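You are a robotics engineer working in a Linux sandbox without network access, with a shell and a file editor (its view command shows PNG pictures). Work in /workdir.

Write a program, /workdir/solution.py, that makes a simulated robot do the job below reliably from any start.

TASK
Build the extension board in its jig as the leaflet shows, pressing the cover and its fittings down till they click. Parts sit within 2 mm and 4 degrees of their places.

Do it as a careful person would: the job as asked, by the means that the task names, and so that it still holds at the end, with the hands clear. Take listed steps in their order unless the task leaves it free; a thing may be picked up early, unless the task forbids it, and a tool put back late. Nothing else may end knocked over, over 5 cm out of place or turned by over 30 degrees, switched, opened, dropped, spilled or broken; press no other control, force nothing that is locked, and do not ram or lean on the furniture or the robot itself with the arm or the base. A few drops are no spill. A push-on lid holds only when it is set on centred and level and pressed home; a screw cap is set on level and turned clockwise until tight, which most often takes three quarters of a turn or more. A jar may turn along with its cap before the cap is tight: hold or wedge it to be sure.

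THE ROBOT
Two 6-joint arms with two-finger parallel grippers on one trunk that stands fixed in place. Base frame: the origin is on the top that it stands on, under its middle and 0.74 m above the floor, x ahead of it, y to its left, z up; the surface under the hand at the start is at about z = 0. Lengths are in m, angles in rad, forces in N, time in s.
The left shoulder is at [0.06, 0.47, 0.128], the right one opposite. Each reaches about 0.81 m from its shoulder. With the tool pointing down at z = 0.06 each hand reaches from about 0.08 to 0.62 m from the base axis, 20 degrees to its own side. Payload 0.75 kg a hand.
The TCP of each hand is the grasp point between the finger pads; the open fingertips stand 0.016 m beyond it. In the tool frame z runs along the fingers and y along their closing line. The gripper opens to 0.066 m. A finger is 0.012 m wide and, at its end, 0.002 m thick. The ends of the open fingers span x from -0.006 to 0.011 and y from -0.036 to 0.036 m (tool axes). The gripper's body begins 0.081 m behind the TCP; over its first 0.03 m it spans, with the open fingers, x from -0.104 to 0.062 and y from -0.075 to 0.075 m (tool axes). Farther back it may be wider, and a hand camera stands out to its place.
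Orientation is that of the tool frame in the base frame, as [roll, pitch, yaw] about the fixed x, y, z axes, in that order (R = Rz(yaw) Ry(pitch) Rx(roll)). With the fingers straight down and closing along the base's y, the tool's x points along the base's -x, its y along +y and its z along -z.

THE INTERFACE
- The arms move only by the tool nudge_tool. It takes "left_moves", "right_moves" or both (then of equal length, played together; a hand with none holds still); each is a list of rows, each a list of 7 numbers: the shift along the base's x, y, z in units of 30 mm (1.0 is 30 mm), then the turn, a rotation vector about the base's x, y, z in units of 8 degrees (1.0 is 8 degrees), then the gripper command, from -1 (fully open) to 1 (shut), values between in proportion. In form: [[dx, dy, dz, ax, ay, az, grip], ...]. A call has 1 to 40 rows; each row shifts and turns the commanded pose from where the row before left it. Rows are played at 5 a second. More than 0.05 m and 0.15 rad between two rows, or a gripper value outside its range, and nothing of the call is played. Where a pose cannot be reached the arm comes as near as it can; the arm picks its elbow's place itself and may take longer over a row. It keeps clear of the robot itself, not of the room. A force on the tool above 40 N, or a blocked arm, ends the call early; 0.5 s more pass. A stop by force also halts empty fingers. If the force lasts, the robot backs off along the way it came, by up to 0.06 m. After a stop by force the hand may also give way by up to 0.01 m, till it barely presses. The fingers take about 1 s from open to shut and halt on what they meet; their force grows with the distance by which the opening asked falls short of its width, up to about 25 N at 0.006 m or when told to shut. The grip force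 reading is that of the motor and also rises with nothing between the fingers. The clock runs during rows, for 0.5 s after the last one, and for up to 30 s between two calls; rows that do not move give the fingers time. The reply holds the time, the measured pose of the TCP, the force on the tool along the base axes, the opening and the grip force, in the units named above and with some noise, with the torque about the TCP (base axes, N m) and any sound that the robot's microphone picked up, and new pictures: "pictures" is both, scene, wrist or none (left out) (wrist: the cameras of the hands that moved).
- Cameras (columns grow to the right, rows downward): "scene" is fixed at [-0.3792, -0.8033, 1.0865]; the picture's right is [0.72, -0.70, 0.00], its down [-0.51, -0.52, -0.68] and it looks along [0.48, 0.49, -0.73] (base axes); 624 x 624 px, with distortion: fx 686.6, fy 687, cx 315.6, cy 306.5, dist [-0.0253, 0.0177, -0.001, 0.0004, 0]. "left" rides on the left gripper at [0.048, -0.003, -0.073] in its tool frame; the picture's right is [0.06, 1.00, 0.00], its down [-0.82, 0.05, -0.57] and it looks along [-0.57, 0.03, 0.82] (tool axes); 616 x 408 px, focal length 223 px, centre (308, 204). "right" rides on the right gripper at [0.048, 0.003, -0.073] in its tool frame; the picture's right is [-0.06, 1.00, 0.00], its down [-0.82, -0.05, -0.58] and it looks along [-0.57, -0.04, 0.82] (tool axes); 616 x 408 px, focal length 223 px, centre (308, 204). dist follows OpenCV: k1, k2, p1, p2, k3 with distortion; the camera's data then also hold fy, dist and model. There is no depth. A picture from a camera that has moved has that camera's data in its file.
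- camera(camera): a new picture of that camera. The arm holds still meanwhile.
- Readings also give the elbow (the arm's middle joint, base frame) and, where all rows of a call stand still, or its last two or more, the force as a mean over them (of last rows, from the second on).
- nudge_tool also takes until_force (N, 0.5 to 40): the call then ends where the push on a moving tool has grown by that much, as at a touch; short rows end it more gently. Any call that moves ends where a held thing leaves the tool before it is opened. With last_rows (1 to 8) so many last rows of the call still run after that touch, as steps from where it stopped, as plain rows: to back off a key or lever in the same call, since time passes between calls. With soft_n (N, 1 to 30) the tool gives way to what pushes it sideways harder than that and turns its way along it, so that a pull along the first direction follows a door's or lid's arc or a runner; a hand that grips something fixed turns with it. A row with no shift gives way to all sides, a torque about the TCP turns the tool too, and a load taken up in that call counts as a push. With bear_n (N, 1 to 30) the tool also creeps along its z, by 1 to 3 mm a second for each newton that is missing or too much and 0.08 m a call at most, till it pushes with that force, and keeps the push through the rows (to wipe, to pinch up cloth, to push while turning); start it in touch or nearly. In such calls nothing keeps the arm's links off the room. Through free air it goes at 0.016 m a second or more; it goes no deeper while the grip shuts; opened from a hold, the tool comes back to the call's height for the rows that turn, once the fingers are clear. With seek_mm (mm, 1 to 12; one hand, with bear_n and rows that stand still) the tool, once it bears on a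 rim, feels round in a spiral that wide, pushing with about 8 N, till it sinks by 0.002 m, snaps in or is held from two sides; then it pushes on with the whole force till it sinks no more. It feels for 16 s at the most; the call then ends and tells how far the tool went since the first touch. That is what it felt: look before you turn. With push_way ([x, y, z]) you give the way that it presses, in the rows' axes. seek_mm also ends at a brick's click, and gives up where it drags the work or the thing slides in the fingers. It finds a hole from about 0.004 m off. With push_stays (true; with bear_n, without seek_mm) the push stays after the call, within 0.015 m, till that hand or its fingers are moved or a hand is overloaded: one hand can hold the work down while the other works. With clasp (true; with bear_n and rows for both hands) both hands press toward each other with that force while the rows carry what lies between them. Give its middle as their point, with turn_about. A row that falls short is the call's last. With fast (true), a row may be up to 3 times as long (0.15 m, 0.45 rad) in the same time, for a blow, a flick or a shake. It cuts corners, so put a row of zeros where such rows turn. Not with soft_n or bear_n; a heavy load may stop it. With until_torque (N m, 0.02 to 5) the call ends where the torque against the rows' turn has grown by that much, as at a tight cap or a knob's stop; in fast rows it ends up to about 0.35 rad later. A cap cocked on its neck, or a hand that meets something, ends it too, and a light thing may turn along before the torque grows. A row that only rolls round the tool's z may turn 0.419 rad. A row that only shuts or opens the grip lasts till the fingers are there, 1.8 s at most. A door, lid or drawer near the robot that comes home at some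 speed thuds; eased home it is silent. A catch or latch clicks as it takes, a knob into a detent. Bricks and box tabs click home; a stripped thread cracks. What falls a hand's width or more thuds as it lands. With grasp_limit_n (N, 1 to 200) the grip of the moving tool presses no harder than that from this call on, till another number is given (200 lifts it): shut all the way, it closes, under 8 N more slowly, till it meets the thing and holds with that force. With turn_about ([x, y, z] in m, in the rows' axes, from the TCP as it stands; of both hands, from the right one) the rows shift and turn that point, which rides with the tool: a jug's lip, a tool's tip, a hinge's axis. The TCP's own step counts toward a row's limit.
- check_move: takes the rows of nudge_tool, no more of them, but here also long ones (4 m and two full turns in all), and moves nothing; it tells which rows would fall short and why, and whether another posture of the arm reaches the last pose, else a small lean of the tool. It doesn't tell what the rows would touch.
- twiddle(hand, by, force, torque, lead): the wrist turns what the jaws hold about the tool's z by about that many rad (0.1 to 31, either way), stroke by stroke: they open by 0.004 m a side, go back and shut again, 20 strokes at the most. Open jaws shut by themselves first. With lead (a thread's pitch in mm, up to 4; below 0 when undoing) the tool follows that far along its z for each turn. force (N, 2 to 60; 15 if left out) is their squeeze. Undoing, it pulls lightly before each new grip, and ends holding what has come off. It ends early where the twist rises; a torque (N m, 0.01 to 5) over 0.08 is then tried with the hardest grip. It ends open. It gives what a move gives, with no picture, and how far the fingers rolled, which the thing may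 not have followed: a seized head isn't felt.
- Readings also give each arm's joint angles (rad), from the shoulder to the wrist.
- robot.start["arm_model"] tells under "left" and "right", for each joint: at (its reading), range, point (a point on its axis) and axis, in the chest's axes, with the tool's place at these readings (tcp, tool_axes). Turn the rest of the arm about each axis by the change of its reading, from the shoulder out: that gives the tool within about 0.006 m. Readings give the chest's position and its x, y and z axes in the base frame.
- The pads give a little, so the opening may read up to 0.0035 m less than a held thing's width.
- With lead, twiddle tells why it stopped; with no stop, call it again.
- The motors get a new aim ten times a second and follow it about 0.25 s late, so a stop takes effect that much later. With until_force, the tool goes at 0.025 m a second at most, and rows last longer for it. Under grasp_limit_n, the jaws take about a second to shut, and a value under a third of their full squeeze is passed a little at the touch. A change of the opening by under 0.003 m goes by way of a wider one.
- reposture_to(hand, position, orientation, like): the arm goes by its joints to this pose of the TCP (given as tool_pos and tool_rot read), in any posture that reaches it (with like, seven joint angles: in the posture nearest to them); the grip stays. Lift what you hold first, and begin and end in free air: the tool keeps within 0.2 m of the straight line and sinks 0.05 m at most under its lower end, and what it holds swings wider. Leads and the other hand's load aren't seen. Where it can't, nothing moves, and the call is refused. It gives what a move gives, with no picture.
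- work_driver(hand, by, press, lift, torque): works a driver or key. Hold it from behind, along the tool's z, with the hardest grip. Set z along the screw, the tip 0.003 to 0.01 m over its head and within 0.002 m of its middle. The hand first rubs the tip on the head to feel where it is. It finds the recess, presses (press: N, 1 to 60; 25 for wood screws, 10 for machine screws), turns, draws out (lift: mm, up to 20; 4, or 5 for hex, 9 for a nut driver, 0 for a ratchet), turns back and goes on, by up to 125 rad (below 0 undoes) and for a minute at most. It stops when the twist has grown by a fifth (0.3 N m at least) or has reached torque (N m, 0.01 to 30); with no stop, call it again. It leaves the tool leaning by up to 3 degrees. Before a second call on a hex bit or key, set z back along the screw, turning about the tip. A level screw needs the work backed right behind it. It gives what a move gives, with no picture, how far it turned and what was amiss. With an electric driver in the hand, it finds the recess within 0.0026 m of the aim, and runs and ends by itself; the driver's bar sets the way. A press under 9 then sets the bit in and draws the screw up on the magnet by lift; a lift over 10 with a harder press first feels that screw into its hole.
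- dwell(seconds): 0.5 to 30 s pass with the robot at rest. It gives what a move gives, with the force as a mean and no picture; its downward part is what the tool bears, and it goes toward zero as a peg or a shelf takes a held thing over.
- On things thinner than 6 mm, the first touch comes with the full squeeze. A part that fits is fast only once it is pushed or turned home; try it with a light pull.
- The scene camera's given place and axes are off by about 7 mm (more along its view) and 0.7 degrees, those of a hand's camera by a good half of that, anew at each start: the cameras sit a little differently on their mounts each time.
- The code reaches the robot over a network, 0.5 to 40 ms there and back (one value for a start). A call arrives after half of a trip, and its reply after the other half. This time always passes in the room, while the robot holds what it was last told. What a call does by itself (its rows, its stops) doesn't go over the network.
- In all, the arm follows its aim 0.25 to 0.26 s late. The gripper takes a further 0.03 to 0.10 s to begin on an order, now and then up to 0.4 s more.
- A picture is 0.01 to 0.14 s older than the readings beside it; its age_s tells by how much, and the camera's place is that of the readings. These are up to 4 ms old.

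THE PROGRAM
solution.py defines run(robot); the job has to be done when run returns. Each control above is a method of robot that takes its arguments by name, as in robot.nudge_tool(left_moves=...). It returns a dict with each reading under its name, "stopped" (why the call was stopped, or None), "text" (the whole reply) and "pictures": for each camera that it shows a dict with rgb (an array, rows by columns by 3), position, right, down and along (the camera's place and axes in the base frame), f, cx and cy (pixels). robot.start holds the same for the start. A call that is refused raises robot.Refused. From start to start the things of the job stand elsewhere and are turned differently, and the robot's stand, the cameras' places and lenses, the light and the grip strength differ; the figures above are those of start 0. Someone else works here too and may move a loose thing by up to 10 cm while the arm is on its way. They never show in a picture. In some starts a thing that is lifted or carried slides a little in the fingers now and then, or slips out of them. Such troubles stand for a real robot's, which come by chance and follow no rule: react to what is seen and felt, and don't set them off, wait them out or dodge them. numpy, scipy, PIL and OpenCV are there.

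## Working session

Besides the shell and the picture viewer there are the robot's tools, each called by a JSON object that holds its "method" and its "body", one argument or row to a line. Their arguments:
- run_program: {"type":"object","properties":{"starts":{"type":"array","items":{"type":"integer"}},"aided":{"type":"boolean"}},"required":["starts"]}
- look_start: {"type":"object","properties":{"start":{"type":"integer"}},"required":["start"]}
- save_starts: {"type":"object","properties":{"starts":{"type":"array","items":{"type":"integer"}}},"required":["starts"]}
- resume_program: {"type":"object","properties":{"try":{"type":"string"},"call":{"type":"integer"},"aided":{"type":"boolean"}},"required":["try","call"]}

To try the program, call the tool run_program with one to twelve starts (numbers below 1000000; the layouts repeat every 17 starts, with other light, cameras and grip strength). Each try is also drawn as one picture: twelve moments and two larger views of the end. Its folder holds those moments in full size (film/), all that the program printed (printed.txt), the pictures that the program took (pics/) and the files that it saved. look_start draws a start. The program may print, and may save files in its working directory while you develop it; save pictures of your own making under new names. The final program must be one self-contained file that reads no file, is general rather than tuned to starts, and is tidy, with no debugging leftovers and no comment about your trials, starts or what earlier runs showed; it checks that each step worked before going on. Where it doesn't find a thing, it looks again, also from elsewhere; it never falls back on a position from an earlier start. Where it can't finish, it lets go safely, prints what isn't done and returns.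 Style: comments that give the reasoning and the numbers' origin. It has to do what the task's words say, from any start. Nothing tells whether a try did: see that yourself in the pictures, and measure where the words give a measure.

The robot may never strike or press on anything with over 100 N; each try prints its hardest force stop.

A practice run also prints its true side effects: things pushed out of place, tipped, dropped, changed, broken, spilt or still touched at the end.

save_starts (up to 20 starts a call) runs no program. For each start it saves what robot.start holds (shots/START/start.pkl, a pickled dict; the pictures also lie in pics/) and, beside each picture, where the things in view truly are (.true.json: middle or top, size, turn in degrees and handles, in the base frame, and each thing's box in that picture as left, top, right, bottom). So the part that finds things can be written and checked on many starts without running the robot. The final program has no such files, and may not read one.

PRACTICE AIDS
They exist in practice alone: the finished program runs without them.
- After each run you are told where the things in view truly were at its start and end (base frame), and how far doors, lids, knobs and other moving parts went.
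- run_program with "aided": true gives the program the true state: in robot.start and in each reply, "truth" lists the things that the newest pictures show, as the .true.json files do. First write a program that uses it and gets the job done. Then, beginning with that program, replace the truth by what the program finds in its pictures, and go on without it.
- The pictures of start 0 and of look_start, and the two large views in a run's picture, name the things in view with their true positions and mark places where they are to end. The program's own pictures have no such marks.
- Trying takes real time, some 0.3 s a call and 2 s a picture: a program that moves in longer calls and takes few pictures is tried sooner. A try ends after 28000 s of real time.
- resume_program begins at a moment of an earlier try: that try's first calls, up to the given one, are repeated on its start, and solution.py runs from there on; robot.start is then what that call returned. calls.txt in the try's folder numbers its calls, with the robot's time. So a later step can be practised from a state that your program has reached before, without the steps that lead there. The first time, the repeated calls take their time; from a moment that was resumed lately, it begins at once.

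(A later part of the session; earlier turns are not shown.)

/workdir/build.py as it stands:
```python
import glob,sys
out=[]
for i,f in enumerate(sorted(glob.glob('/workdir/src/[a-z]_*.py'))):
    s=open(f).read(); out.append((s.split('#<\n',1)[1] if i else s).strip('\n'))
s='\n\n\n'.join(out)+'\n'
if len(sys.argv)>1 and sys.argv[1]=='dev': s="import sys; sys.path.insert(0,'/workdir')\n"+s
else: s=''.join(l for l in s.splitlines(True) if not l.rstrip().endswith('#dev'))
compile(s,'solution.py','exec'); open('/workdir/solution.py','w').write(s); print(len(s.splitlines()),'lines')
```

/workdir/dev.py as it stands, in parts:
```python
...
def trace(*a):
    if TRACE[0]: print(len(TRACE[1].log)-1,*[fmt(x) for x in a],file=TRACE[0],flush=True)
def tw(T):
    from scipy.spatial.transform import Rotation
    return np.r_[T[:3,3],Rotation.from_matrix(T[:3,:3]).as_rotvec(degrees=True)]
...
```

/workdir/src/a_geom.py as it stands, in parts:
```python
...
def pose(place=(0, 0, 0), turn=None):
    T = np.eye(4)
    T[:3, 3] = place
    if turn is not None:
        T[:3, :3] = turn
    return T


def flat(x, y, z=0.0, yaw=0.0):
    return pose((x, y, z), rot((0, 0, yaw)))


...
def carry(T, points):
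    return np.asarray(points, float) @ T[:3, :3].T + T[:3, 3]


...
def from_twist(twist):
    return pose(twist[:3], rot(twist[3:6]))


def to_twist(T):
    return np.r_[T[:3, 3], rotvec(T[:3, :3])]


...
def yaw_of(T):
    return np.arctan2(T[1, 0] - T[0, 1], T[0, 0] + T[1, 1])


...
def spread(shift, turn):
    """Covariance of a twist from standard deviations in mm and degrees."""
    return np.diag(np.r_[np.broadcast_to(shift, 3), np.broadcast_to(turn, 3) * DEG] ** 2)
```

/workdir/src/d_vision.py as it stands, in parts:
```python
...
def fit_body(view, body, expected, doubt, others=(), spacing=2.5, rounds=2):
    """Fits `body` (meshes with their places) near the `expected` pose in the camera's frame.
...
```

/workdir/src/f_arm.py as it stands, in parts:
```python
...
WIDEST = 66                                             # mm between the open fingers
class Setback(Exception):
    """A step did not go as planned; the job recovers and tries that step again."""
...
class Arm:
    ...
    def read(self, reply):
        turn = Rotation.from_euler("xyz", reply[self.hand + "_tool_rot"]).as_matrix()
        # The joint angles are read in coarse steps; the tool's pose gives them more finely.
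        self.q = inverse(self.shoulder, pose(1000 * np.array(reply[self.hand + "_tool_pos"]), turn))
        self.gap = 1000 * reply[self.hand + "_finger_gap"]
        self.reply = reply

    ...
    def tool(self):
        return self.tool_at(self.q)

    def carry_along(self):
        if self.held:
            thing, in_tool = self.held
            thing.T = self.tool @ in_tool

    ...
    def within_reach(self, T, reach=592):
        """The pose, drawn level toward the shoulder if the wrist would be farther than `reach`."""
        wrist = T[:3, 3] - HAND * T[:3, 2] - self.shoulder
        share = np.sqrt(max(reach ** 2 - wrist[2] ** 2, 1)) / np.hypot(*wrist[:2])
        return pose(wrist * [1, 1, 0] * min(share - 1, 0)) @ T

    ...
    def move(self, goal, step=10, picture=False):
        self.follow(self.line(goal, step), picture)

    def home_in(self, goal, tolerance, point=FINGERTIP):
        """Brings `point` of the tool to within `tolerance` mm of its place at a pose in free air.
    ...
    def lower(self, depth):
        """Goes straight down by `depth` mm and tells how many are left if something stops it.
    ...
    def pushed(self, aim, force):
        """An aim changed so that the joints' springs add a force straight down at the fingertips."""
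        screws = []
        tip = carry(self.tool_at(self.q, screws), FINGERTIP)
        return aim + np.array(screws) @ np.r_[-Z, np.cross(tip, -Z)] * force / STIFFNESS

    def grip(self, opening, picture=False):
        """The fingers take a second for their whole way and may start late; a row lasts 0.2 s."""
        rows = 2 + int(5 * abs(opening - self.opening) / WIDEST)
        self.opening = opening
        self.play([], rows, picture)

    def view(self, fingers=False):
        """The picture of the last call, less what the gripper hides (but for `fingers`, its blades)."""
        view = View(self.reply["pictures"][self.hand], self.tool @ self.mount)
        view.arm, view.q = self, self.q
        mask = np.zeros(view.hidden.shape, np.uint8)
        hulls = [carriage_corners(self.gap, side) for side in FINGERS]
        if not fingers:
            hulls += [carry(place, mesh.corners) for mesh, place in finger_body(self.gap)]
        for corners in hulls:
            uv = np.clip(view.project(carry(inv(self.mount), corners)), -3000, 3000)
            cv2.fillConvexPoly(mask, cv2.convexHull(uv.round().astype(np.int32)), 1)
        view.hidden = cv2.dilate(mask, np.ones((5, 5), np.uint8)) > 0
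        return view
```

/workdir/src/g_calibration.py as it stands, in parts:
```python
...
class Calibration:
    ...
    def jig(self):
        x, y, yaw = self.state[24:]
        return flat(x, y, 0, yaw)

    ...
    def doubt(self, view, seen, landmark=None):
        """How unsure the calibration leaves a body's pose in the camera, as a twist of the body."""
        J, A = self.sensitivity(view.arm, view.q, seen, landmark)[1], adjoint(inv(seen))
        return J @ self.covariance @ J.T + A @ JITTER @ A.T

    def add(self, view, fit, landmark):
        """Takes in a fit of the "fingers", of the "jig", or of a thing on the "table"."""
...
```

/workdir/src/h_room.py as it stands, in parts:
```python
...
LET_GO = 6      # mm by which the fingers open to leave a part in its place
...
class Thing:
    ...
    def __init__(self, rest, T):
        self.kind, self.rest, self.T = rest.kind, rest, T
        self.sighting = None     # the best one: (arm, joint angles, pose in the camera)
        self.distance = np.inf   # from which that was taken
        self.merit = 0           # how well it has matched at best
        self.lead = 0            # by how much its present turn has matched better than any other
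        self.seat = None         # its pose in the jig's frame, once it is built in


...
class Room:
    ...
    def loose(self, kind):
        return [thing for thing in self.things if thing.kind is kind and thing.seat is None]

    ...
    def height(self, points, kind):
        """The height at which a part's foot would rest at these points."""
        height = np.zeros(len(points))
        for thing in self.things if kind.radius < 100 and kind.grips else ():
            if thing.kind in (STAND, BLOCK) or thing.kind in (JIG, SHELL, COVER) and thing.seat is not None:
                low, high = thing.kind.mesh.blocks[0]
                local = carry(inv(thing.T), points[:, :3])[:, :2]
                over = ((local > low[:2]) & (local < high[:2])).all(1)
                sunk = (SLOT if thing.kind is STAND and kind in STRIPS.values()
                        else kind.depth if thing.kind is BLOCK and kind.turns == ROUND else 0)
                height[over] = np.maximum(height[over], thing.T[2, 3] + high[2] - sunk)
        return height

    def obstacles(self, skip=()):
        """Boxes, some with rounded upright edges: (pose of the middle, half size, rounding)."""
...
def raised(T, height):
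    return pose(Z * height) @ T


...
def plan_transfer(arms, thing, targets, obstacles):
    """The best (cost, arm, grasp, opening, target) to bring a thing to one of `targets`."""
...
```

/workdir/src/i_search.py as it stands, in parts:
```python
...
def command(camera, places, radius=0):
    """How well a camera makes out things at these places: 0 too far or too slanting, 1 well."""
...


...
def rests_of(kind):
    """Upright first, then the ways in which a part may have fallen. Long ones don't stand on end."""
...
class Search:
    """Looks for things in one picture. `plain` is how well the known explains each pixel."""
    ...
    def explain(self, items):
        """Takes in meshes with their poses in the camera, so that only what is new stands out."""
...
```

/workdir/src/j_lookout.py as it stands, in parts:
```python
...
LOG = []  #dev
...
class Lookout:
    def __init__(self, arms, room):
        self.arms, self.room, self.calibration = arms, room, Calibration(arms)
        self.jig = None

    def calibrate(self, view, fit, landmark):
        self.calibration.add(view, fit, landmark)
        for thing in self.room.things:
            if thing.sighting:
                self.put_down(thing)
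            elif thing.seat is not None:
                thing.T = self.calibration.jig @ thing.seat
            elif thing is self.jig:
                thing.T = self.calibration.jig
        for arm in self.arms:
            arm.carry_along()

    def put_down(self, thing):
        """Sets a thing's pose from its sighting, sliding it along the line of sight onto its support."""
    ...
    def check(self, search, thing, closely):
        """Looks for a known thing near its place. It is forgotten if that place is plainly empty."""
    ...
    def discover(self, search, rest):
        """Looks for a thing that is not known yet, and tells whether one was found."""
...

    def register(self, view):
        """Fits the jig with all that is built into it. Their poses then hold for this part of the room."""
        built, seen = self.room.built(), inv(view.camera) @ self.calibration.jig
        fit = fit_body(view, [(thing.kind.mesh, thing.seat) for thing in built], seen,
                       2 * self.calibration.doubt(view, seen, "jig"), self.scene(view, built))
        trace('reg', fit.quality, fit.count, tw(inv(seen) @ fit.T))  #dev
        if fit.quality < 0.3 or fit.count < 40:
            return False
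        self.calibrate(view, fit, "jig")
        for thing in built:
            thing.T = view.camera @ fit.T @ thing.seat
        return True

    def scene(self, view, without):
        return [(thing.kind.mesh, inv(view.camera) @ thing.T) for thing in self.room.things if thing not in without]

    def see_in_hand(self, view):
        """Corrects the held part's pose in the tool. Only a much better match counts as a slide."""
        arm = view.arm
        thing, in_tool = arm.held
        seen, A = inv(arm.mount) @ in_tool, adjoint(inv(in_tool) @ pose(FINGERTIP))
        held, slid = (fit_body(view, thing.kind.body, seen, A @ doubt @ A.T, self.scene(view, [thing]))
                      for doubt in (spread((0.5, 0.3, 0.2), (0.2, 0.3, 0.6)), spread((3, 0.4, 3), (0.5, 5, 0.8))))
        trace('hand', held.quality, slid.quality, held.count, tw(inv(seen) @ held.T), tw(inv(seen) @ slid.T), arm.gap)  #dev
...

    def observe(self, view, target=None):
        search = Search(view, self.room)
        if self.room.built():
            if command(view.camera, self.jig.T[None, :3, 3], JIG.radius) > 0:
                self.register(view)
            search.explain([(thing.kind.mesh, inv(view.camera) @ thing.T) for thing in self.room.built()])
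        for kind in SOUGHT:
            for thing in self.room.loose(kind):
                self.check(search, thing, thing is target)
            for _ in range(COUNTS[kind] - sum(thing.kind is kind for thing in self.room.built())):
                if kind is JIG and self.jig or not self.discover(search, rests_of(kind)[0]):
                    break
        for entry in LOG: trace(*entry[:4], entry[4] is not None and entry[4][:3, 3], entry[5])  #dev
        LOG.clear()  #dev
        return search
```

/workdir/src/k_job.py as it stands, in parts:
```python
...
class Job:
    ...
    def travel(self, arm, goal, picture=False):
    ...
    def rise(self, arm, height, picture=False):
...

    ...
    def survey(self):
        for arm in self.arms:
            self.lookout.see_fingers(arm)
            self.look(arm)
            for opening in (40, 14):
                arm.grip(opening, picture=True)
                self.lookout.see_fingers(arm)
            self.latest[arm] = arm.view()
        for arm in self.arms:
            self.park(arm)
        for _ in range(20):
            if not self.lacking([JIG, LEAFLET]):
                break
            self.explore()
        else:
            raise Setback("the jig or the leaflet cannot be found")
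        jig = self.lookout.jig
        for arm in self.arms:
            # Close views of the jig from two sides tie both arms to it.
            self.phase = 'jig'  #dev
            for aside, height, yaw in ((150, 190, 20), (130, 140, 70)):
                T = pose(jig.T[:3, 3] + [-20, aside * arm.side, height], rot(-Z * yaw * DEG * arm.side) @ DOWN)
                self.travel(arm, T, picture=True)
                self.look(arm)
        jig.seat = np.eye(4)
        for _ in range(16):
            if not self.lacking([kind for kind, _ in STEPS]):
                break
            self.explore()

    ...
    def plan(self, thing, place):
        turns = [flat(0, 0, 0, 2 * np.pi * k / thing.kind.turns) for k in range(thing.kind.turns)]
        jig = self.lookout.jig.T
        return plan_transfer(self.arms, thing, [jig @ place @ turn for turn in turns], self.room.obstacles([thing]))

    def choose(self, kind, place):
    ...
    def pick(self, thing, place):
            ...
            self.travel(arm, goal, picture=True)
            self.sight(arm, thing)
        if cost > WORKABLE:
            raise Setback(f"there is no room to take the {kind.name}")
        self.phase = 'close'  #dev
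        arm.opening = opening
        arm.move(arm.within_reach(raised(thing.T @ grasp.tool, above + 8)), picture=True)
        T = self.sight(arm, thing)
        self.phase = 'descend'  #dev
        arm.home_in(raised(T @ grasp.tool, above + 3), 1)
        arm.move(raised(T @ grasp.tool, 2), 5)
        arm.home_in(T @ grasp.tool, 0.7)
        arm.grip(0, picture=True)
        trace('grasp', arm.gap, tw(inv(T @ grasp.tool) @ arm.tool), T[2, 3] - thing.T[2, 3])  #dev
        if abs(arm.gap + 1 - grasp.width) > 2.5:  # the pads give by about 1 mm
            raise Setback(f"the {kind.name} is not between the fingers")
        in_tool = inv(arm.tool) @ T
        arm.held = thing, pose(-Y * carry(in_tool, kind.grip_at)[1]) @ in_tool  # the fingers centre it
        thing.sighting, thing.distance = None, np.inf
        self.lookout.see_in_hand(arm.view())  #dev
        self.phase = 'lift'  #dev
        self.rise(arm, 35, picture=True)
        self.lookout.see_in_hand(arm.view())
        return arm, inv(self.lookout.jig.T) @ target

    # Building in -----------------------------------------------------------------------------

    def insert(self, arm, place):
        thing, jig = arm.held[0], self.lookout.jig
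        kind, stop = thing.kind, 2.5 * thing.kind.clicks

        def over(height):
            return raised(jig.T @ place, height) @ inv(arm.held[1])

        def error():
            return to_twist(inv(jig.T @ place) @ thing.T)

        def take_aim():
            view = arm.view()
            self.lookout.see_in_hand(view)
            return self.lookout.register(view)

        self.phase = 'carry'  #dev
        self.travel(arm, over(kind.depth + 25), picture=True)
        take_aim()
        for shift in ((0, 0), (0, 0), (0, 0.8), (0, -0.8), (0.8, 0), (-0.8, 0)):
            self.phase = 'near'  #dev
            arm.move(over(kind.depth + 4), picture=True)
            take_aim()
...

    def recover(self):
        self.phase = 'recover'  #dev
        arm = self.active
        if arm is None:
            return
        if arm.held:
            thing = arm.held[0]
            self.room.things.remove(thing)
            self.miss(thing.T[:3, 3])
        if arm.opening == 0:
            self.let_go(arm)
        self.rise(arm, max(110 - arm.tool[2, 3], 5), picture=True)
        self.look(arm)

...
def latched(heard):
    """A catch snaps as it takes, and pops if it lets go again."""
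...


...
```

View /workdir/start0/pics/000_scene.png

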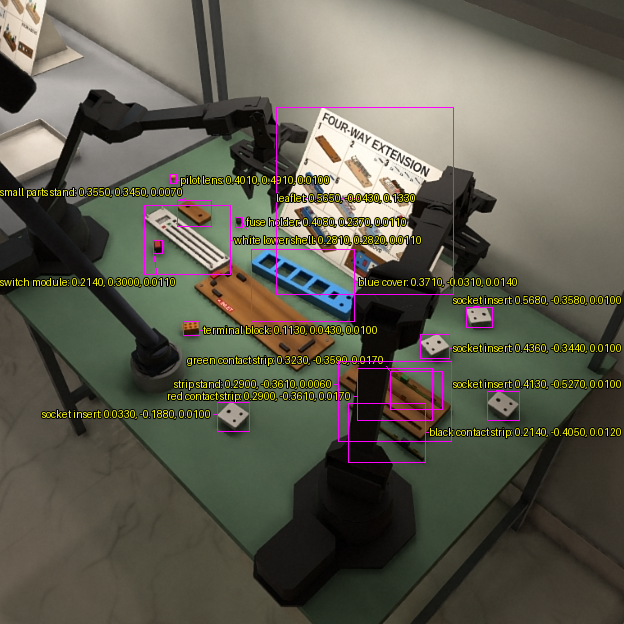

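```bash
cd /workdir && grep -vE " (check|reject) " runs/012_start18/trace.txt | cut -c1-170 | sed -n '1,130p'
```

```text
0 new leaflet 0.85 0.60 [476.7 7.5 0.0] (0.46 343 8.50)
0 new jig 0.67 0.62 [304.3 -19.7 0.0] (0.54 450 4.18)
0 new cover 0.81 0.88 [386.1 -72.1 0.0] (0.60 450 5.59)
0 new small parts stand 0.81 1.00 [407.3 335.5 0.0] (0.66 140 7.82)
0 new socket 0.69 0.93 [442.6 -307.7 0.0] (0.53 94 0.93)
0 new fuse holder 0.85 1.00 [359.1 165.4 0.0] (0.75 30 4.11)
2 new strip stand 0.85 1.00 [319.6 -314.1 0.0] (0.47 450 10.04)
2 new socket 0.84 1.00 [568.3 -265.2 0.0] (0.60 68 0.94)
2 new socket 0.75 0.79 [517.5 -392.7 0.0] (0.61 54 0.88)
2 new green strip 0.51 1.00 [391.8 -350.3 0.0] (0.47 248 7.39)
7 new shell 0.88 0.54 [231.6 228.1 0.0] (0.79 450 4.09)
7 new switch 0.60 0.81 [486.2 469.1 0.0] (0.54 45 0.54)
10 new red strip 0.33 1.00 [312.4 -316.5 5.0] (0.22 384 4.25)
10 new black strip 0.59 1.00 [490.1 -498.0 0.0] (0.42 210 6.10)
13 reg 0.42 137 [-1.0 -3.6 0.2 -0.1 0.2 -0.1]
13 new socket 0.69 0.92 [130.2 -221.5 0.0] (0.63 89 1.18)
16 reg 0.54 243 [-0.1 -1.6 -1.9 0.0 0.2 -0.1]
16 new terminal block 0.71 0.83 [297.1 476.3 0.0] (0.42 107 4.37)
16 new pilot lens 0.88 1.00 [489.1 425.6 0.0] (0.50 31 2.78)
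16 == shell 70.50
16 plan shell left 0.85 66 [230.4 224.4 0.0] [-4.0 0.0 -18.5 0.0 0.0 0.0]
17 reg 0.30 274 [0.9 -1.2 1.0 -0.1 -0.3 -0.2]
17 plan shell left 0.85 66 [231.0 224.6 0.0] [-4.0 0.0 -18.5 0.0 0.0 0.0]
22 grasp 57.30 [0.2 0.0 0.1 0.0 0.1 0.1] -0.34
22 hand 0.49 0.49 450 [-0.1 0.2 -0.0 -0.3 -0.0 0.1] [0.2 0.1 0.0 -0.7 0.0 0.1] 57.30
23 hand 0.49 0.49 450 [-0.0 -0.0 0.0 -0.2 -0.0 0.0] [0.1 -0.0 0.0 -0.5 0.0 0.0] 57.30
24 hand 0.50 0.50 450 [0.0 -0.0 0.1 -0.0 0.0 -0.0] [0.2 -0.1 0.1 -0.2 0.1 0.0] 57.30
24 reg 0.56 213 [-0.9 1.4 -1.5 0.1 -0.2 0.1]
25 hand 0.50 0.50 450 [0.0 0.0 0.0 -0.1 -0.0 0.0] [0.5 -0.0 0.0 -0.3 0.0 -0.0] 57.30
25 reg 0.51 285 [-0.2 0.3 -0.9 0.4 -0.2 0.1]
33 over [0.1 0.0 10.2 0.1 0.1 0.0]
34 in [0.4 -0.4 7.3 0.1 -0.1 -0.1] ()
35 in [1.2 -0.5 4.2 0.2 -0.4 -0.1] ()
36 pushed [1.3 -0.6 1.9 0.2 -0.4 -0.1] ()
39 reg 0.59 450 [0.2 -0.2 -0.5 0.5 -0.1 -0.0]
39 seat shell 0.61 [1.2 -0.2 0.2 -0.6 0.3 0.1] False
39 == red strip 106.80
39 plan red strip right 0.22 20 [317.0 -318.3 5.0] [50.0 0.0 -30.0 -0.0 -0.0 -180.0]
41 reg 0.56 450 [0.4 1.2 -0.2 0.2 0.0 -0.0]
41 plan red strip right 0.22 20 [316.7 -316.5 5.0] [50.0 0.0 -30.0 -0.0 -0.0 -180.0]
46 grasp 7.00 [0.3 0.4 0.9 -0.1 -0.0 0.2] 0.86
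46 hand 0.16 0.16 416 [0.1 -0.2 0.0 -0.2 0.1 -0.1] [3.2 -1.0 11.7 -0.5 -5.8 -0.5] 7.00
47 hand 0.21 0.22 419 [-0.4 0.3 -0.3 0.2 0.1 -0.0] [-5.6 0.5 -11.0 0.5 4.3 0.0] 7.00
48 hand 0.36 0.45 421 [-0.9 0.2 -0.8 0.5 0.5 -0.1] [-4.4 0.6 -9.5 0.6 2.7 -0.0] 7.00
48 reg 0.44 450 [-0.7 1.1 0.2 0.5 0.1 0.0]
49 hand 0.26 0.27 416 [0.1 -0.1 -0.2 0.2 0.1 -0.1] [-1.4 0.0 -5.4 0.2 4.0 -0.0] 7.00
49 reg 0.38 450 [-1.0 0.9 0.0 1.0 0.0 -0.1]
56 over [-0.3 -0.1 9.7 -0.1 0.1 -0.1]
57 in [0.3 -0.2 6.5 -0.1 0.0 -0.1] ()
58 in [0.7 -0.3 1.4 -0.1 -0.1 -0.0] ()
59 pushed [0.1 0.1 0.6 0.0 0.1 -0.0] ()
62 reg 0.43 450 [-0.4 0.8 0.2 0.7 0.1 -0.1]
62 seat red strip 0.37 [-0.2 -0.1 -0.9 -0.1 -0.3 0.1] False
62 == green strip 113.70
62 plan green strip right 0.21 20 [392.2 -353.9 0.0] [4.0 0.0 -30.0 -0.0 -0.0 -180.0]
63 plan green strip right 0.21 20 [392.7 -354.7 0.0] [4.0 0.0 -30.0 -0.0 -0.0 -180.0]
68 grasp 7.00 [-0.5 -0.0 0.8 -0.2 0.1 -0.5] 0.06
68 hand 0.22 0.22 450 [-0.0 -0.1 0.0 -0.0 0.2 0.1] [0.3 -0.1 0.4 -0.1 -0.0 0.1] 7.00
69 hand 0.27 0.27 450 [-0.3 0.1 0.1 -0.0 0.7 0.2] [-3.5 0.2 -4.7 -0.3 3.3 0.3] 7.00
70 hand 0.45 0.47 450 [-0.2 -0.0 -0.2 0.3 0.3 -0.0] [-2.3 0.1 -3.8 0.3 3.2 0.0] 7.00
70 reg 0.40 450 [-0.2 0.8 0.1 0.8 0.0 -0.1]
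71 hand 0.37 0.39 450 [0.0 -0.0 -0.1 0.2 0.3 -0.0] [-1.6 0.2 -3.1 0.6 2.1 0.0] 7.00
71 reg 0.40 450 [0.1 1.2 0.3 0.8 0.0 -0.1]
73 over [0.2 -0.0 10.0 0.1 0.0 -0.2]
74 in [0.3 -0.2 4.5 0.1 0.0 -0.1] ()
75 in [0.1 -0.2 1.1 0.2 0.1 0.0] ()
76 pushed [0.0 -0.1 -0.6 0.2 0.0 0.0] ()
79 reg 0.40 450 [0.4 1.0 -0.3 0.7 0.0 -0.1]
79 seat green strip 0.37 [-0.4 -0.5 -0.7 -0.6 1.2 0.4] False
79 == black strip 113.70
79 plan black strip right 0.19 20 [494.6 -499.0 0.0] [-42.0 0.0 -30.0 -0.0 -0.0 -180.0]
80 plan black strip right 0.19 20 [496.5 -499.0 0.0] [-42.0 0.0 -30.0 -0.0 -0.0 -180.0]
87 grasp 7.00 [0.4 -0.8 0.7 0.1 0.1 0.1] -0.04
87 hand 0.32 0.31 450 [0.1 -0.1 0.2 0.1 0.3 0.1] [0.2 -0.0 0.0 0.1 0.7 0.1] 7.00
88 hand 0.36 0.37 450 [-0.0 -0.0 -0.1 0.1 -0.0 -0.0] [-0.1 0.1 -6.0 0.3 -0.4 -0.1] 7.00
89 hand 0.42 0.44 450 [0.1 0.1 -0.1 0.0 -0.1 -0.1] [-4.8 0.2 -5.4 0.1 1.9 -0.1] 7.00
89 reg 0.43 450 [1.1 0.6 0.1 0.6 0.0 -0.0]
90 hand 0.23 0.26 450 [-0.1 -0.2 -0.3 0.0 -0.3 -0.1] [-0.3 0.0 -3.9 0.5 2.1 0.0] 7.00
90 reg 0.43 450 [1.2 0.9 0.5 0.9 -0.1 0.1]
98 over [0.3 0.0 10.2 0.1 -0.1 0.2]
99 in [-0.3 0.5 6.2 0.1 -0.2 -0.2] ()
100 in [-1.6 1.0 1.8 0.1 -0.0 -0.1] ()
101 pushed [-0.7 0.1 -1.4 0.1 0.1 -0.1] ()
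104 reg 0.42 450 [0.8 1.1 0.3 0.6 -0.1 0.0]
104 seat black strip 0.36 [0.2 -0.3 0.8 0.5 -0.2 0.2] False
104 == terminal block 113.70
104 plan terminal block left 1.20 30 [293.2 475.6 0.0] [0.0 -4.0 -25.0 0.0 0.0 90.0]
106 plan terminal block left 1.20 30 [293.2 475.6 0.0] [0.0 -4.0 -25.0 0.0 0.0 90.0]
112 grasp 17.00 [-0.2 -0.3 0.6 0.2 -0.1 0.4] 1.03
112 hand 0.40 0.40 171 [0.0 -0.4 -0.2 0.1 -0.1 -0.4] [0.2 -0.6 -0.4 0.1 -0.5 -0.3] 17.00
113 hand 0.47 0.48 171 [-0.0 -0.2 -0.3 -0.0 0.1 -0.0] [-0.0 -0.3 -0.5 0.1 0.1 -0.0] 17.00
114 hand 0.44 0.44 168 [0.0 -0.1 -0.1 0.2 -0.0 -0.1] [0.0 -0.1 -0.3 0.5 -0.1 -0.1] 17.00
114 reg 0.52 450 [1.1 0.4 1.0 0.6 -0.1 0.0]
115 hand 0.41 0.40 171 [-0.2 0.0 0.2 0.1 0.1 -0.0] [-0.2 0.1 0.3 0.0 0.2 -0.0] 17.00
115 reg 0.53 450 [0.8 0.6 1.1 0.2 -0.1 0.1]
123 over [1.5 1.4 11.7 0.4 -0.4 0.1]
124 in [0.6 1.4 8.0 0.2 -0.4 0.4] ()
125 in [0.7 0.9 5.5 0.0 -0.4 0.5] ()
126 pushed [0.8 1.0 5.4 0.0 -0.4 0.5] ()
127 EV blocked terminal block
128 hand 0.34 0.34 171 [-0.0 -0.1 0.1 -0.1 0.0 0.1] [-0.1 -0.0 0.2 -0.3 0.2 0.1] 17.00
128 reg 0.50 450 [0.3 0.2 0.3 -0.2 -0.0 0.0]
130 over [-0.4 0.1 10.5 -0.0 0.1 0.4]
131 in [1.6 1.4 7.4 0.1 -0.4 -0.2] ()
132 in [2.3 2.0 7.2 0.3 -0.8 -0.1] ()
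133 pushed [2.2 1.9 7.0 0.3 -0.8 -0.1] ()
134 EV blocked terminal block
135 hand 0.32 0.32 171 [0.0 -0.0 0.1 -0.2 0.0 0.1] [0.0 -0.0 0.3 -0.5 -0.0 0.1] 17.00
135 reg 0.48 450 [0.4 0.4 0.1 -0.3 0.1 0.1]
140 over [-0.4 0.5 9.5 -0.2 0.1 -0.1]
141 in [0.8 2.1 7.7 -0.0 -0.3 0.2] ()
142 in [1.6 1.9 7.0 -0.2 -0.5 0.3] ()
143 pushed [1.6 1.6 6.6 0.2 -0.4 0.0] ()
144 EV blocked terminal block
145 hand 0.32 0.31 170 [0.0 -0.0 0.1 -0.1 0.0 0.1] [0.0 0.0 0.2 -0.2 -0.1 0.0] 17.00
145 reg 0.45 450 [0.6 0.1 0.1 -0.4 0.1 0.1]
153 over [0.3 0.2 9.6 0.1 -0.2 0.0]
154 in [-0.3 -1.2 6.2 0.4 -0.2 0.0] ()
155 in [-0.3 -0.9 2.1 0.3 -0.2 -0.1] ()
156 pushed [-1.1 -1.5 -0.1 0.1 0.1 -0.1] ()
159 reg 0.49 450 [0.2 0.1 0.5 0.2 -0.1 0.2]
159 seat terminal block 0.44 [-0.3 1.8 3.6 3.9 -0.2 -0.3] False
159 == cover 295.30
159 plan cover right 1.57 66 [390.9 -66.1 0.0] [24.0 0.0 -26.5 -0.0 -0.0 -180.0]
161 reg 0.53 450 [0.7 0.6 1.0 -0.1 0.1 0.1]
161 plan cover right 0.48 66 [392.8 -66.8 0.0] [4.0 0.0 -26.5 -0.0 -0.0 -180.0]
162 reg 0.39 450 [0.4 0.8 0.6 0.1 0.1 -0.1]
172 grasp 57.30 [-0.5 -0.3 -0.3 0.1 -0.2 0.0] -0.10
172 hand 0.33 0.36 450 [-0.1 -0.3 0.3 0.1 0.1 -0.2] [-1.1 0.1 -1.2 -0.3 0.7 0.0] 57.30
173 hand 0.39 0.40 450 [-0.4 0.4 0.1 1.1 -0.1 0.1] [-0.4 0.5 0.1 1.6 -0.1 0.1] 57.30
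```

```bash
cd /workdir && ls runs/012_start18/pics | head -5; ls runs/012_start18/pics | wc -l; cat runs/012_start18/printed.txt | head -20; head -5 runs/012_start18/calls.txt | cut -c1-200; cat shots/0/pics/000_scene.true.json | head -c 1800; du -sh runs; df -h /workdir | tail -1
```

```text
000_left.json
000_left.png
000_right.json
000_right.png
000_scene.json
208
Not done: the socket and the steps after it.
1 4.3 s nudge_tool
2 5.9 s nudge_tool
3 9.7 s nudge_tool
4 11.3 s nudge_tool
5 16.5 s nudge_tool
{"time_s": 0.0, "things": [{"name": "white lower shell", "centre": [0.281, 0.282, 0.011], "size": [0.265, 0.058, 0.022], "yaw": -90.0, "tilt": 0, "foot_top_z": [0.0, 0.022], "box": [144, 205, 230, 274]}, {"name": "red contact strip", "centre": [0.29, -0.361, 0.017], "size": [0.176, 0.008, 0.023], "yaw": -87.0, "tilt": 0, "foot_top_z": [0.005, 0.028], "box": [357, 368, 432, 420]}, {"name": "green contact strip", "centre": [0.323, -0.359, 0.017], "size": [0.176, 0.008, 0.023], "yaw": -87.0, "tilt": 0, "foot_top_z": [0.005, 0.028], "box": [390, 371, 442, 409]}, {"name": "black contact strip", "centre": [0.214, -0.405, 0.012], "size": [0.176, 0.008, 0.023], "yaw": -87.0, "tilt": 0, "foot_top_z": [0.0, 0.023], "box": [348, 403, 425, 462]}, {"name": "terminal block", "centre": [0.113, 0.043, 0.01], "size": [0.018, 0.032, 0.019], "yaw": 57.0, "tilt": 0, "foot_top_z": [0.0, 0.019], "box": [183, 321, 199, 335]}, {"name": "blue cover", "centre": [0.371, -0.031, 0.014], "size": [0.262, 0.058, 0.028], "yaw": 99.0, "tilt": 0, "foot_top_z": [0.0, 0.028], "box": [251, 249, 354, 321]}, {"name": "socket insert", "centre": [0.413, -0.527, 0.01], "size": [0.04, 0.046, 0.019], "yaw": 1.0, "tilt": 0, "foot_top_z": [0.0, 0.019], "box": [487, 391, 519, 420]}, {"name": "socket insert", "centre":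 [0.033, -0.188, 0.01], "size": [0.04, 0.046, 0.019], "yaw": 9.0, "tilt": 0, "foot_top_z": [0.0, 0.019], "box": [217, 402, 249, 431]}, {"name": "socket insert", "centre": [0.436, -0.344, 0.01], "size": [0.04, 0.046, 0.019], "yaw": -104.0, "tilt": 0, "foot_top_z": [0.0, 0.019], "box": [420, 334, 449, 358]}, {"name": "socket insert", "centre": [0.568, -0.358, 0.01], "size": [0.04, 0.046, 0.019], "yaw": -127.0, "tilt": 0, "foot_top_z": [0.0, 0.019], "box": [466, 307, 492, 327]}, {"name": "switch module", "1.2G	runs
/dev/vda        252G  2.7G   79G   4% /
```

```bash
cd /workdir && python - <<'EOF'
import re
p='src/j_lookout.py'; s=open(p).read()
s=s.replace('''        self.jig = None

    def calibrate(self, view, fit, landmark):
        self.calibration.add(view, fit, landmark)
        for thing in self.room.things:
            if thing.sighting:
                self.put_down(thing)
            elif thing.seat is not None:
                thing.T = self.calibration.jig @ thing.seat
            elif thing is self.jig:
                thing.T = self.calibration.jig
        for arm in self.arms:
            arm.carry_along()
''','''        self.jig = self.board = None  # the jig, and the frame in which the parts have their places
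        self.play = np.eye(4)         # between the two: the shell lies loosely between the stops

    def calibrate(self, view, fit, landmark):
        self.calibration.add(view, fit, landmark)
        if self.jig:
            self.set_board(self.calibration.jig, self.calibration.jig @ self.play)
        for thing in self.room.things:
            if thing.sighting:
                self.put_down(thing)
        for arm in self.arms:
            arm.carry_along()

    def set_board(self, jig, board):
        self.jig.T, self.board = jig, board
        for thing in self.room.built():
            thing.T = board @ thing.seat
''')
a=s.index('    def register(self'); b=s.index('    def scene(self')
s=s[:a]+'''    def register(self, view):
        """Fits the jig with all that is built into it, then the board alone. These poses, unlike the
        calibration's, hold to a few tenths of a millimetre near where the hand is now."""
        built, seen = self.room.built(), inv(view.camera) @ self.calibration.jig
        board = [(thing.kind.mesh, thing.seat) for thing in built]
        fit = fit_body(view, JIG.body + [(mesh, self.play @ seat) for mesh, seat in board], seen,
                       2 * self.calibration.doubt(view, seen, "jig"), self.scene(view, built + [self.jig]))
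        trace('reg', fit.quality, fit.count, tw(inv(seen) @ fit.T))  #dev
        if fit.quality < 0.3 or fit.count < 40:
            return False
        self.calibrate(view, fit, "jig")
        self.set_board(view.camera @ fit.T, view.camera @ fit.T @ self.play)
        if board:
            alone = fit_body(view, board, fit.T @ self.play, spread((0.6, 0.6, 0.3), (0.2, 0.1, 0.25)),
                             self.scene(view, built))
            play = inv(fit.T) @ alone.T
            trace('board', alone.quality, alone.count, tw(play))  #dev
            if alone.quality > 0.3 and alone.count > 100:
                self.play = flat(*np.clip(play[:2, 3], -1.5, 1.5), 0, yaw_of(play))
                self.set_board(self.jig.T, view.camera @ alone.T)
        return True

'''+s[b:]
a=s.index('    def observe(self')
s=s[:a]+'''    def observe(self, view, target=None):
        search, kinds = Search(view, self.room), SOUGHT
        if self.tied:
            if command(view.camera, self.jig.T[None, :3, 3], JIG.radius) > 0:
                self.register(view)
            search.explain([(thing.kind.mesh, inv(view.camera) @ thing.T) for thing in [self.jig] + self.room.built()])
            kinds = [kind for kind in SOUGHT if kind is not JIG]
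        for kind in kinds:
            for thing in self.room.loose(kind):
                self.check(search, thing, thing is target)
            for _ in range(COUNTS[kind] - sum(thing.kind is kind for thing in self.room.built())):
                if kind in (JIG, LEAFLET) and self.room.loose(kind) or not self.discover(search, rests_of(kind)[0]):
                    break
        for entry in LOG: trace(*entry[:4], entry[4] is not None and entry[4][:3, 3], entry[5])  #dev
        LOG.clear()  #dev
        return search
'''
s=s.replace('''        self.play = np.eye(4)         # between the two: the shell lies loosely between the stops
''','''        self.play = np.eye(4)         # between the two: the shell lies loosely between the stops
        self.tied = False             # whether both arms know the jig well enough to fit it unsought
''')
open(p,'w').write(s)

p='src/h_room.py'; s=open(p).read()
s=s.replace("if thing.kind in (STAND, BLOCK) or thing.kind in (JIG, SHELL, COVER) and thing.seat is not None:","if thing.kind in (STAND, BLOCK, JIG) or thing.kind in (SHELL, COVER) and thing.seat is not None:")
s=s.replace("# its pose in the jig's frame, once it is built in","# its pose in the board's frame, once it is built in")
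open(p,'w').write(s)

p='src/f_arm.py'; s=open(p).read()
s=s.replace('''    def view(self, fingers=False):
        """The picture of the last call, less what the gripper hides (but for `fingers`, its blades)."""
''','''    def view(self, fingers=False):
        """A picture from here, less what the gripper hides (but for `fingers`, its blades)."""
        if self.hand not in (self.reply.get("pictures") or ()):
            self.play([], 1, picture=True)
''')
open(p,'w').write(s)

p='src/k_job.py'; s=open(p).read()
s=s.replace("        jig.seat = np.eye(4)\n","        self.lookout.tied = True\n")
s=s.replace('''        jig = self.lookout.jig.T
        return plan_transfer(self.arms, thing, [jig @ place @ turn for turn in turns], self.room.obstacles([thing]))''','''        targets = [self.lookout.board @ place @ turn for turn in turns]
        return plan_transfer(self.arms, thing, targets, self.room.obstacles([thing]))''')
a=s.index("        self.phase = 'descend'"); b=s.index("    def recover(self)")
s=s[:a]+'''        self.phase = 'descend'  #dev
        arm.home_in(raised(T @ grasp.tool, above + 3), 1)
        if arm.lower((arm.tool - T @ grasp.tool)[2, 3]) > 3:
            raise Setback(f"the fingers do not get down beside the {kind.name}")
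        arm.grip(0, picture=True)
        trace('grasp', arm.gap, tw(inv(T @ grasp.tool) @ arm.tool), T[2, 3] - thing.T[2, 3])  #dev
        if abs(arm.gap + 1 - grasp.width) > 2.5:  # the pads give by about 1 mm
            raise Setback(f"the {kind.name} is not between the fingers")
        # The pads centre the part and lay it flat between them; the rest of the miss remains.
        tips = pose(FINGERTIP)
        miss = to_twist(inv(arm.tool @ tips) @ T @ grasp.tool @ tips) * [1, 0, 1, 0, 1, 0]
        arm.held = thing, tips @ from_twist(miss) @ inv(grasp.tool @ tips)
        thing.sighting, thing.distance = None, np.inf
        self.lookout.see_in_hand(arm.view())  #dev
        self.phase = 'lift'  #dev
        self.rise(arm, 35, picture=True)
        self.lookout.see_in_hand(arm.view())
        turn = round(yaw_of(inv(self.lookout.board @ place) @ target) * kind.turns / (2 * np.pi))
        return arm, place @ flat(0, 0, 0, 2 * np.pi * turn / kind.turns)

    # Building in -----------------------------------------------------------------------------

    def insert(self, arm, place):
        thing, lookout = arm.held[0], self.lookout
        kind, stop = thing.kind, 2.5 * thing.kind.clicks

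        def over(height, shift=(0, 0)):
            return lookout.board @ pose((*shift, height)) @ place @ inv(arm.held[1])

        def height():
            return (inv(lookout.board @ place) @ thing.T)[2, 3]

        def take_aim():
            view = arm.view()
            lookout.see_in_hand(view)
            return lookout.register(view)

        self.phase = 'carry'  #dev
        self.travel(arm, over(kind.depth + 25), picture=True)
        take_aim()
        for shift in ((0, 0), (0, 0), (0, 0.8), (0, -0.8), (0.8, 0), (-0.8, 0)):
            self.phase = 'near'  #dev
            arm.home_in(over(kind.depth + 5), 1.5, arm.held[1][:3, 3])
            take_aim()
            self.phase = 'insert'  #dev
            arm.home_in(over(kind.depth + 2, shift), 0.35, arm.held[1][:3, 3])
            trace('over', tw(inv(lookout.board @ place) @ thing.T))  #dev
            arm.lower(height() - stop)
            trace('in', tw(inv(lookout.board @ place) @ thing.T), arm.heard.split())  #dev
            arm.view()  #dev
            if height() < kind.depth - 4.5:
                return
            trace('EV blocked', kind.name)  #dev
            self.rise(arm, 10)
        raise Setback(f"the {kind.name} does not go in")

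    def let_go(self, arm):
        self.phase = 'open'  #dev
        arm.opening, arm.held = arm.gap, None
        arm.grip(min(arm.gap + 1 + LET_GO, WIDEST))

    def press(self, arm, thing):
        """Presses on a part with the shut fingers, ever harder, till it is heard to snap in."""
        self.phase = 'press'  #dev
        top = carry(thing.T, [-16 * (thing.kind is COVER), 0, thing.kind.top])  # a bar between two windows
        touch = pose(top, arm.tool[:3, :3]) @ pose(-FINGERTIP)
        arm.grip(0)
        arm.home_in(raised(touch, 6), 1)
        arm.lower((arm.tool - touch)[2, 3] - 2)
        aim = arm.aim
        for force in (3, 7, 11, 16, 0, 7, 16, 22):
            arm.play([arm.pushed(aim, force)], 2)
            trace('press', force, carry(inv(thing.T) @ arm.tool, FINGERTIP) - [0, 0, thing.kind.top], arm.heard.split())  #dev
            if latched(arm.heard):
                break
        arm.play([aim], 1)
        arm.move(arm.within_reach(raised(touch, 35)), picture=True)

    def build_in(self, kind, place):
        thing = self.choose(kind, place)
        arm, place = self.pick(thing, place)
        arm.heard = ""
        self.insert(arm, place)
        self.let_go(arm)
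        thing.seat, thing.T = place, self.lookout.board @ place
        self.phase = 'leave'  #dev
        self.rise(arm, kind.top - kind.grip_at[2] + 15, picture=True)
        if kind.clicks and not latched(arm.heard):
            self.press(arm, thing)
        self.phase = 'verify'  #dev
        view = arm.view()
        self.lookout.register(view)
        seen = inv(view.camera) @ thing.T  #dev
        fits = [fit_body(view, kind.body, seen, d, self.lookout.scene(view, [thing])) for d in (spread(0.4, 0.4), spread(2.5, 4))]  #dev
        trace('seat', kind.name, fits[0].quality, fits[1].quality, tw(inv(seen) @ fits[1].T), kind.clicks and not latched(arm.heard) and 'EV nosnap')  #dev

'''+s[b:]
open(p,'w').write(s)
EOF
grep -n "built()" src/*.py; python build.py dev
```

```text
src/j_lookout.py:32:        for thing in self.room.built():
src/j_lookout.py:143:            known = self.room.loose(kind) + [thing for thing in self.room.built() if thing.kind is kind]
src/j_lookout.py:162:        built, seen = self.room.built(), inv(view.camera) @ self.calibration.jig
src/j_lookout.py:204:            search.explain([(thing.kind.mesh, inv(view.camera) @ thing.T) for thing in [self.jig] + self.room.built()])
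src/j_lookout.py:209:            for _ in range(COUNTS[kind] - sum(thing.kind is kind for thing in self.room.built())):
1819 lines
```

{"method": "run_program", "body": {
  "starts": [17,18,19,20],
  "aided": true
}}

```text
start 17: the program ran to its end; ended at 551 s after 171 calls; force stops 0; side effects: none; picture: runs/017_start17/film.png
truly, at the start (base frame, m): white lower shell middle [0.281, 0.282, 0.011], turned -90.0 degrees; red contact strip middle [0.29, -0.361, 0.017], turned -87.0 degrees; green contact strip middle [0.322, -0.359, 0.017], turned -87.0 degrees; black contact strip middle [0.214, -0.405, 0.012], turned -87.0 degrees; terminal block middle [0.113, 0.043, 0.01], turned 57.0 degrees; blue cover middle [0.371, -0.031, 0.014], turned 99.0 degrees; socket insert middle [0.413, -0.527, 0.01], turned 1.0 degrees; socket insert middle [0.033, -0.188, 0.01], turned 9.0 degrees; socket insert middle [0.436, -0.344, 0.01], turned -104.0 degrees; socket insert middle [0.568, -0.358, 0.01], turned -127.0 degrees; switch module middle [0.214, 0.3, 0.011], turned -31.0 degrees; fuse holder middle [0.408, 0.237, 0.011], turned 43.0 degrees; pilot lens middle [0.401, 0.491, 0.01], turned -99.0 degrees; strip stand middle [0.29, -0.361, 0.006], turned -87.0 degrees; leaflet middle [0.565, -0.043, 0.133], turned -90.0 degrees; small parts stand middle [0.355, 0.345, 0.007], turned -90.0 degrees
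truly, at the end (base frame, m): white lower shell middle [0.25, -0.024, 0.021], turned -90.0 degrees; red contact strip middle [0.234, -0.054, 0.026], turned -90.0 degrees; green contact strip middle [0.316, -0.351, 0.017], turned -85.0 degrees; black contact strip middle [0.214, -0.405, 0.012], turned -87.0 degrees; terminal block middle [0.113, 0.043, 0.01], turned 57.0 degrees; blue cover middle [0.371, -0.031, 0.014], turned 99.0 degrees; socket insert middle [0.413, -0.527, 0.01], turned 1.0 degrees; socket insert middle [0.033, -0.188, 0.01], turned 9.0 degrees; socket insert middle [0.436, -0.344, 0.01], turned -104.0 degrees; socket insert middle [0.568, -0.358, 0.01], turned -127.0 degrees; switch module middle [0.214, 0.3, 0.011], turned -31.0 degrees; fuse holder middle [0.408, 0.237, 0.011], turned 43.0 degrees; strip stand middle [0.283, -0.355, 0.006], turned -85.0 degrees; small parts stand middle [0.355, 0.345, 0.007], turned -90.0 degrees
Not done: the green strip and the steps after it.

start 18: the program ran to its end; ended at 471 s after 163 calls; force stops 1, the hardest at 47 N; side effects: eb strip green is still touched; picture: runs/017_start18/film.png
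truly, at the start (base frame, m): white lower shell middle [0.228, 0.229, 0.011], turned -116.0 degrees; red contact strip middle [0.316, -0.316, 0.017], turned -89.0 degrees; green contact strip middle [0.393, -0.354, 0.012], turned 93.0 degrees; black contact strip middle [0.497, -0.498, 0.012], turned 150.0 degrees; terminal block middle [0.292, 0.477, 0.01], turned 24.0 degrees; blue cover middle [0.392, -0.065, 0.014], turned -92.0 degrees; socket insert middle [0.131, -0.222, 0.01], turned -117.0 degrees; socket insert middle [0.451, -0.305, 0.01], turned -19.0 degrees; socket insert middle [0.565, -0.265, 0.01], turned 15.0 degrees; socket insert middle [0.517, -0.398, 0.01], turned -16.0 degrees; switch module middle [0.484, 0.473, 0.011], turned -37.0 degrees; fuse holder middle [0.361, 0.17, 0.011], turned 16.0 degrees; pilot lens middle [0.484, 0.428, 0.01], turned -2.0 degrees; leaflet middle [0.569, 0.009, 0.133], turned -92.0 degrees; strip stand middle [0.316, -0.316, 0.006], turned -89.0 degrees; small parts stand middle [0.405, 0.345, 0.007], turned -90.0 degrees
truly, at the end (base frame, m): white lower shell middle [0.3, -0.023, 0.021], turned -90.0 degrees; red contact strip middle [0.284, -0.054, 0.026], turned -90.0 degrees; green contact strip middle [0.392, -0.351, 0.004], turned 93.0 degrees; black contact strip middle [0.497, -0.498, 0.012], turned 150.0 degrees; terminal block middle [0.292, 0.477, 0.01], turned 24.0 degrees; blue cover middle [0.425, -0.092, 0.014], turned -97.0 degrees; socket insert middle [0.131, -0.222, 0.01], turned -117.0 degrees; socket insert middle [0.451, -0.305, 0.01], turned -19.0 degrees; socket insert middle [0.517, -0.398, 0.01], turned -16.0 degrees; switch module middle [0.484, 0.473, 0.011], turned -37.0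 degrees; fuse holder middle [0.361, 0.17, 0.011], turned 16.0 degrees; pilot lens middle [0.484, 0.428, 0.01], turned -2.0 degrees; strip stand middle [0.314, -0.316, 0.006], turned -89.0 degrees; small parts stand middle [0.405, 0.345, 0.007], turned -90.0 degrees; leaflet middle [0.569, 0.009, 0.133], turned -92.0 degrees; white tray middle [0.235, 0.87, 0.013], turned -90.0 degrees
Not done: the green strip and the steps after it.
crash

start 19: the program ran to its end; ended at 559 s after 176 calls; force stops 0; side effects: none; picture: runs/017_start19/film.png
truly, at the start (base frame, m): white lower shell middle [0.222, 0.299, 0.011], turned -101.0 degrees; red contact strip middle [0.371, -0.49, 0.012], turned -21.0 degrees; green contact strip middle [0.363, -0.275, 0.017], turned -90.0 degrees; black contact strip middle [0.085, -0.266, 0.012], turned 75.0 degrees; terminal block middle [0.201, 0.082, 0.01], turned 115.0 degrees; blue cover middle [0.435, -0.025, 0.014], turned -96.0 degrees; socket insert middle [0.094, -0.072, 0.01], turned 169.0 degrees; socket insert middle [0.425, -0.224, 0.01], turned 89.0 degrees; socket insert middle [0.61, -0.306, 0.01], turned 98.0 degrees; socket insert middle [0.555, -0.24, 0.01], turned -107.0 degrees; switch module middle [0.512, 0.389, 0.011], turned 26.0 degrees; fuse holder middle [0.365, 0.176, 0.011], turned 136.0 degrees; pilot lens middle [0.343, 0.264, 0.01], turned 51.0 degrees; strip stand middle [0.33, -0.275, 0.006], turned -90.0 degrees; leaflet middle [0.617, 0.042, 0.133], turned -89.0 degrees; small parts stand middle [0.405, 0.395, 0.007], turned -90.0 degrees
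truly, at the end (base frame, m): white lower shell middle [0.3, -0.085, 0.028], turned 95.0 degrees; red contact strip middle [0.296, 0.001, 0.029], turned -90.0 degrees; green contact strip middle [0.363, -0.275, 0.017], turned -90.0 degrees; black contact strip middle [0.085, -0.266, 0.012], turned 75.0 degrees; terminal block middle [0.201, 0.082, 0.01], turned 115.0 degrees; blue cover middle [0.435, -0.025, 0.014], turned -96.0 degrees; socket insert middle [0.094, -0.072, 0.01], turned 169.0 degrees; socket insert middle [0.425, -0.224, 0.01], turned 89.0 degrees; socket insert middle [0.61, -0.306, 0.01], turned 98.0 degrees; socket insert middle [0.555, -0.24, 0.01], turned -107.0 degrees; fuse holder middle [0.365, 0.176, 0.011], turned 136.0 degrees; small parts stand middle [0.405, 0.395, 0.007], turned -90.0 degrees; strip stand middle [0.33, -0.275, 0.006], turned -90.0 degrees
Not done: the red strip and the steps after it.

start 20: the program ran to its end; ended at 326 s after 103 calls; force stops 0; side effects: none; picture: runs/017_start20/film.png
truly, at the start (base frame, m): white lower shell middle [0.333, 0.354, 0.011], turned -88.0 degrees; red contact strip middle [0.33, -0.275, 0.017], turned -90.0 degrees; green contact strip middle [0.363, -0.275, 0.017], turned -90.0 degrees; black contact strip middle [0.129, -0.244, 0.012], turned 106.0 degrees; terminal block middle [0.127, 0.169, 0.01], turned 163.0 degrees; blue cover middle [0.411, -0.019, 0.014], turned 96.0 degrees; socket insert middle [0.588, -0.245, 0.01], turned -81.0 degrees; socket insert middle [0.323, -0.439, 0.01], turned 41.0 degrees; socket insert middle [0.361, -0.522, 0.01], turned 166.0 degrees; socket insert middle [0.583, -0.335, 0.01], turned 47.0 degrees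; switch module middle [0.401, 0.23, 0.011], turned 166.0 degrees; fuse holder middle [0.173, 0.264, 0.011], turned -30.0 degrees; pilot lens middle [0.408, 0.328, 0.01], turned 3.0 degrees; leaflet middle [0.621, 0.138, 0.133], turned -90.0 degrees; strip stand middle [0.33, -0.275, 0.006], turned -90.0 degrees; small parts stand middle [0.405, 0.395, 0.007], turned -90.0 degrees
truly, at the end (base frame, m): white lower shell middle [0.3, 0.027, 0.021], turned -90.0 degrees; red contact strip middle [0.33, -0.275, 0.017], turned -90.0 degrees; green contact strip middle [0.363, -0.275, 0.017], turned -90.0 degrees; black contact strip middle [0.129, -0.244, 0.012], turned 106.0 degrees; terminal block middle [0.127, 0.169, 0.01], turned 163.0 degrees; blue cover middle [0.411, -0.019, 0.014], turned 96.0 degrees; socket insert middle [0.588, -0.245, 0.01], turned -81.0 degrees; socket insert middle [0.323, -0.439, 0.01], turned 41.0 degrees; socket insert middle [0.361, -0.522, 0.01], turned 166.0 degrees; socket insert middle [0.583, -0.335, 0.01], turned 47.0 degrees; switch module middle [0.401, 0.23, 0.011], turned 166.0 degrees; small parts stand middle [0.405, 0.395, 0.007], turned -90.0 degrees; strip stand middle [0.33, -0.275, 0.006], turned -90.0 degrees
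Not done: the red strip and the steps after it.
```

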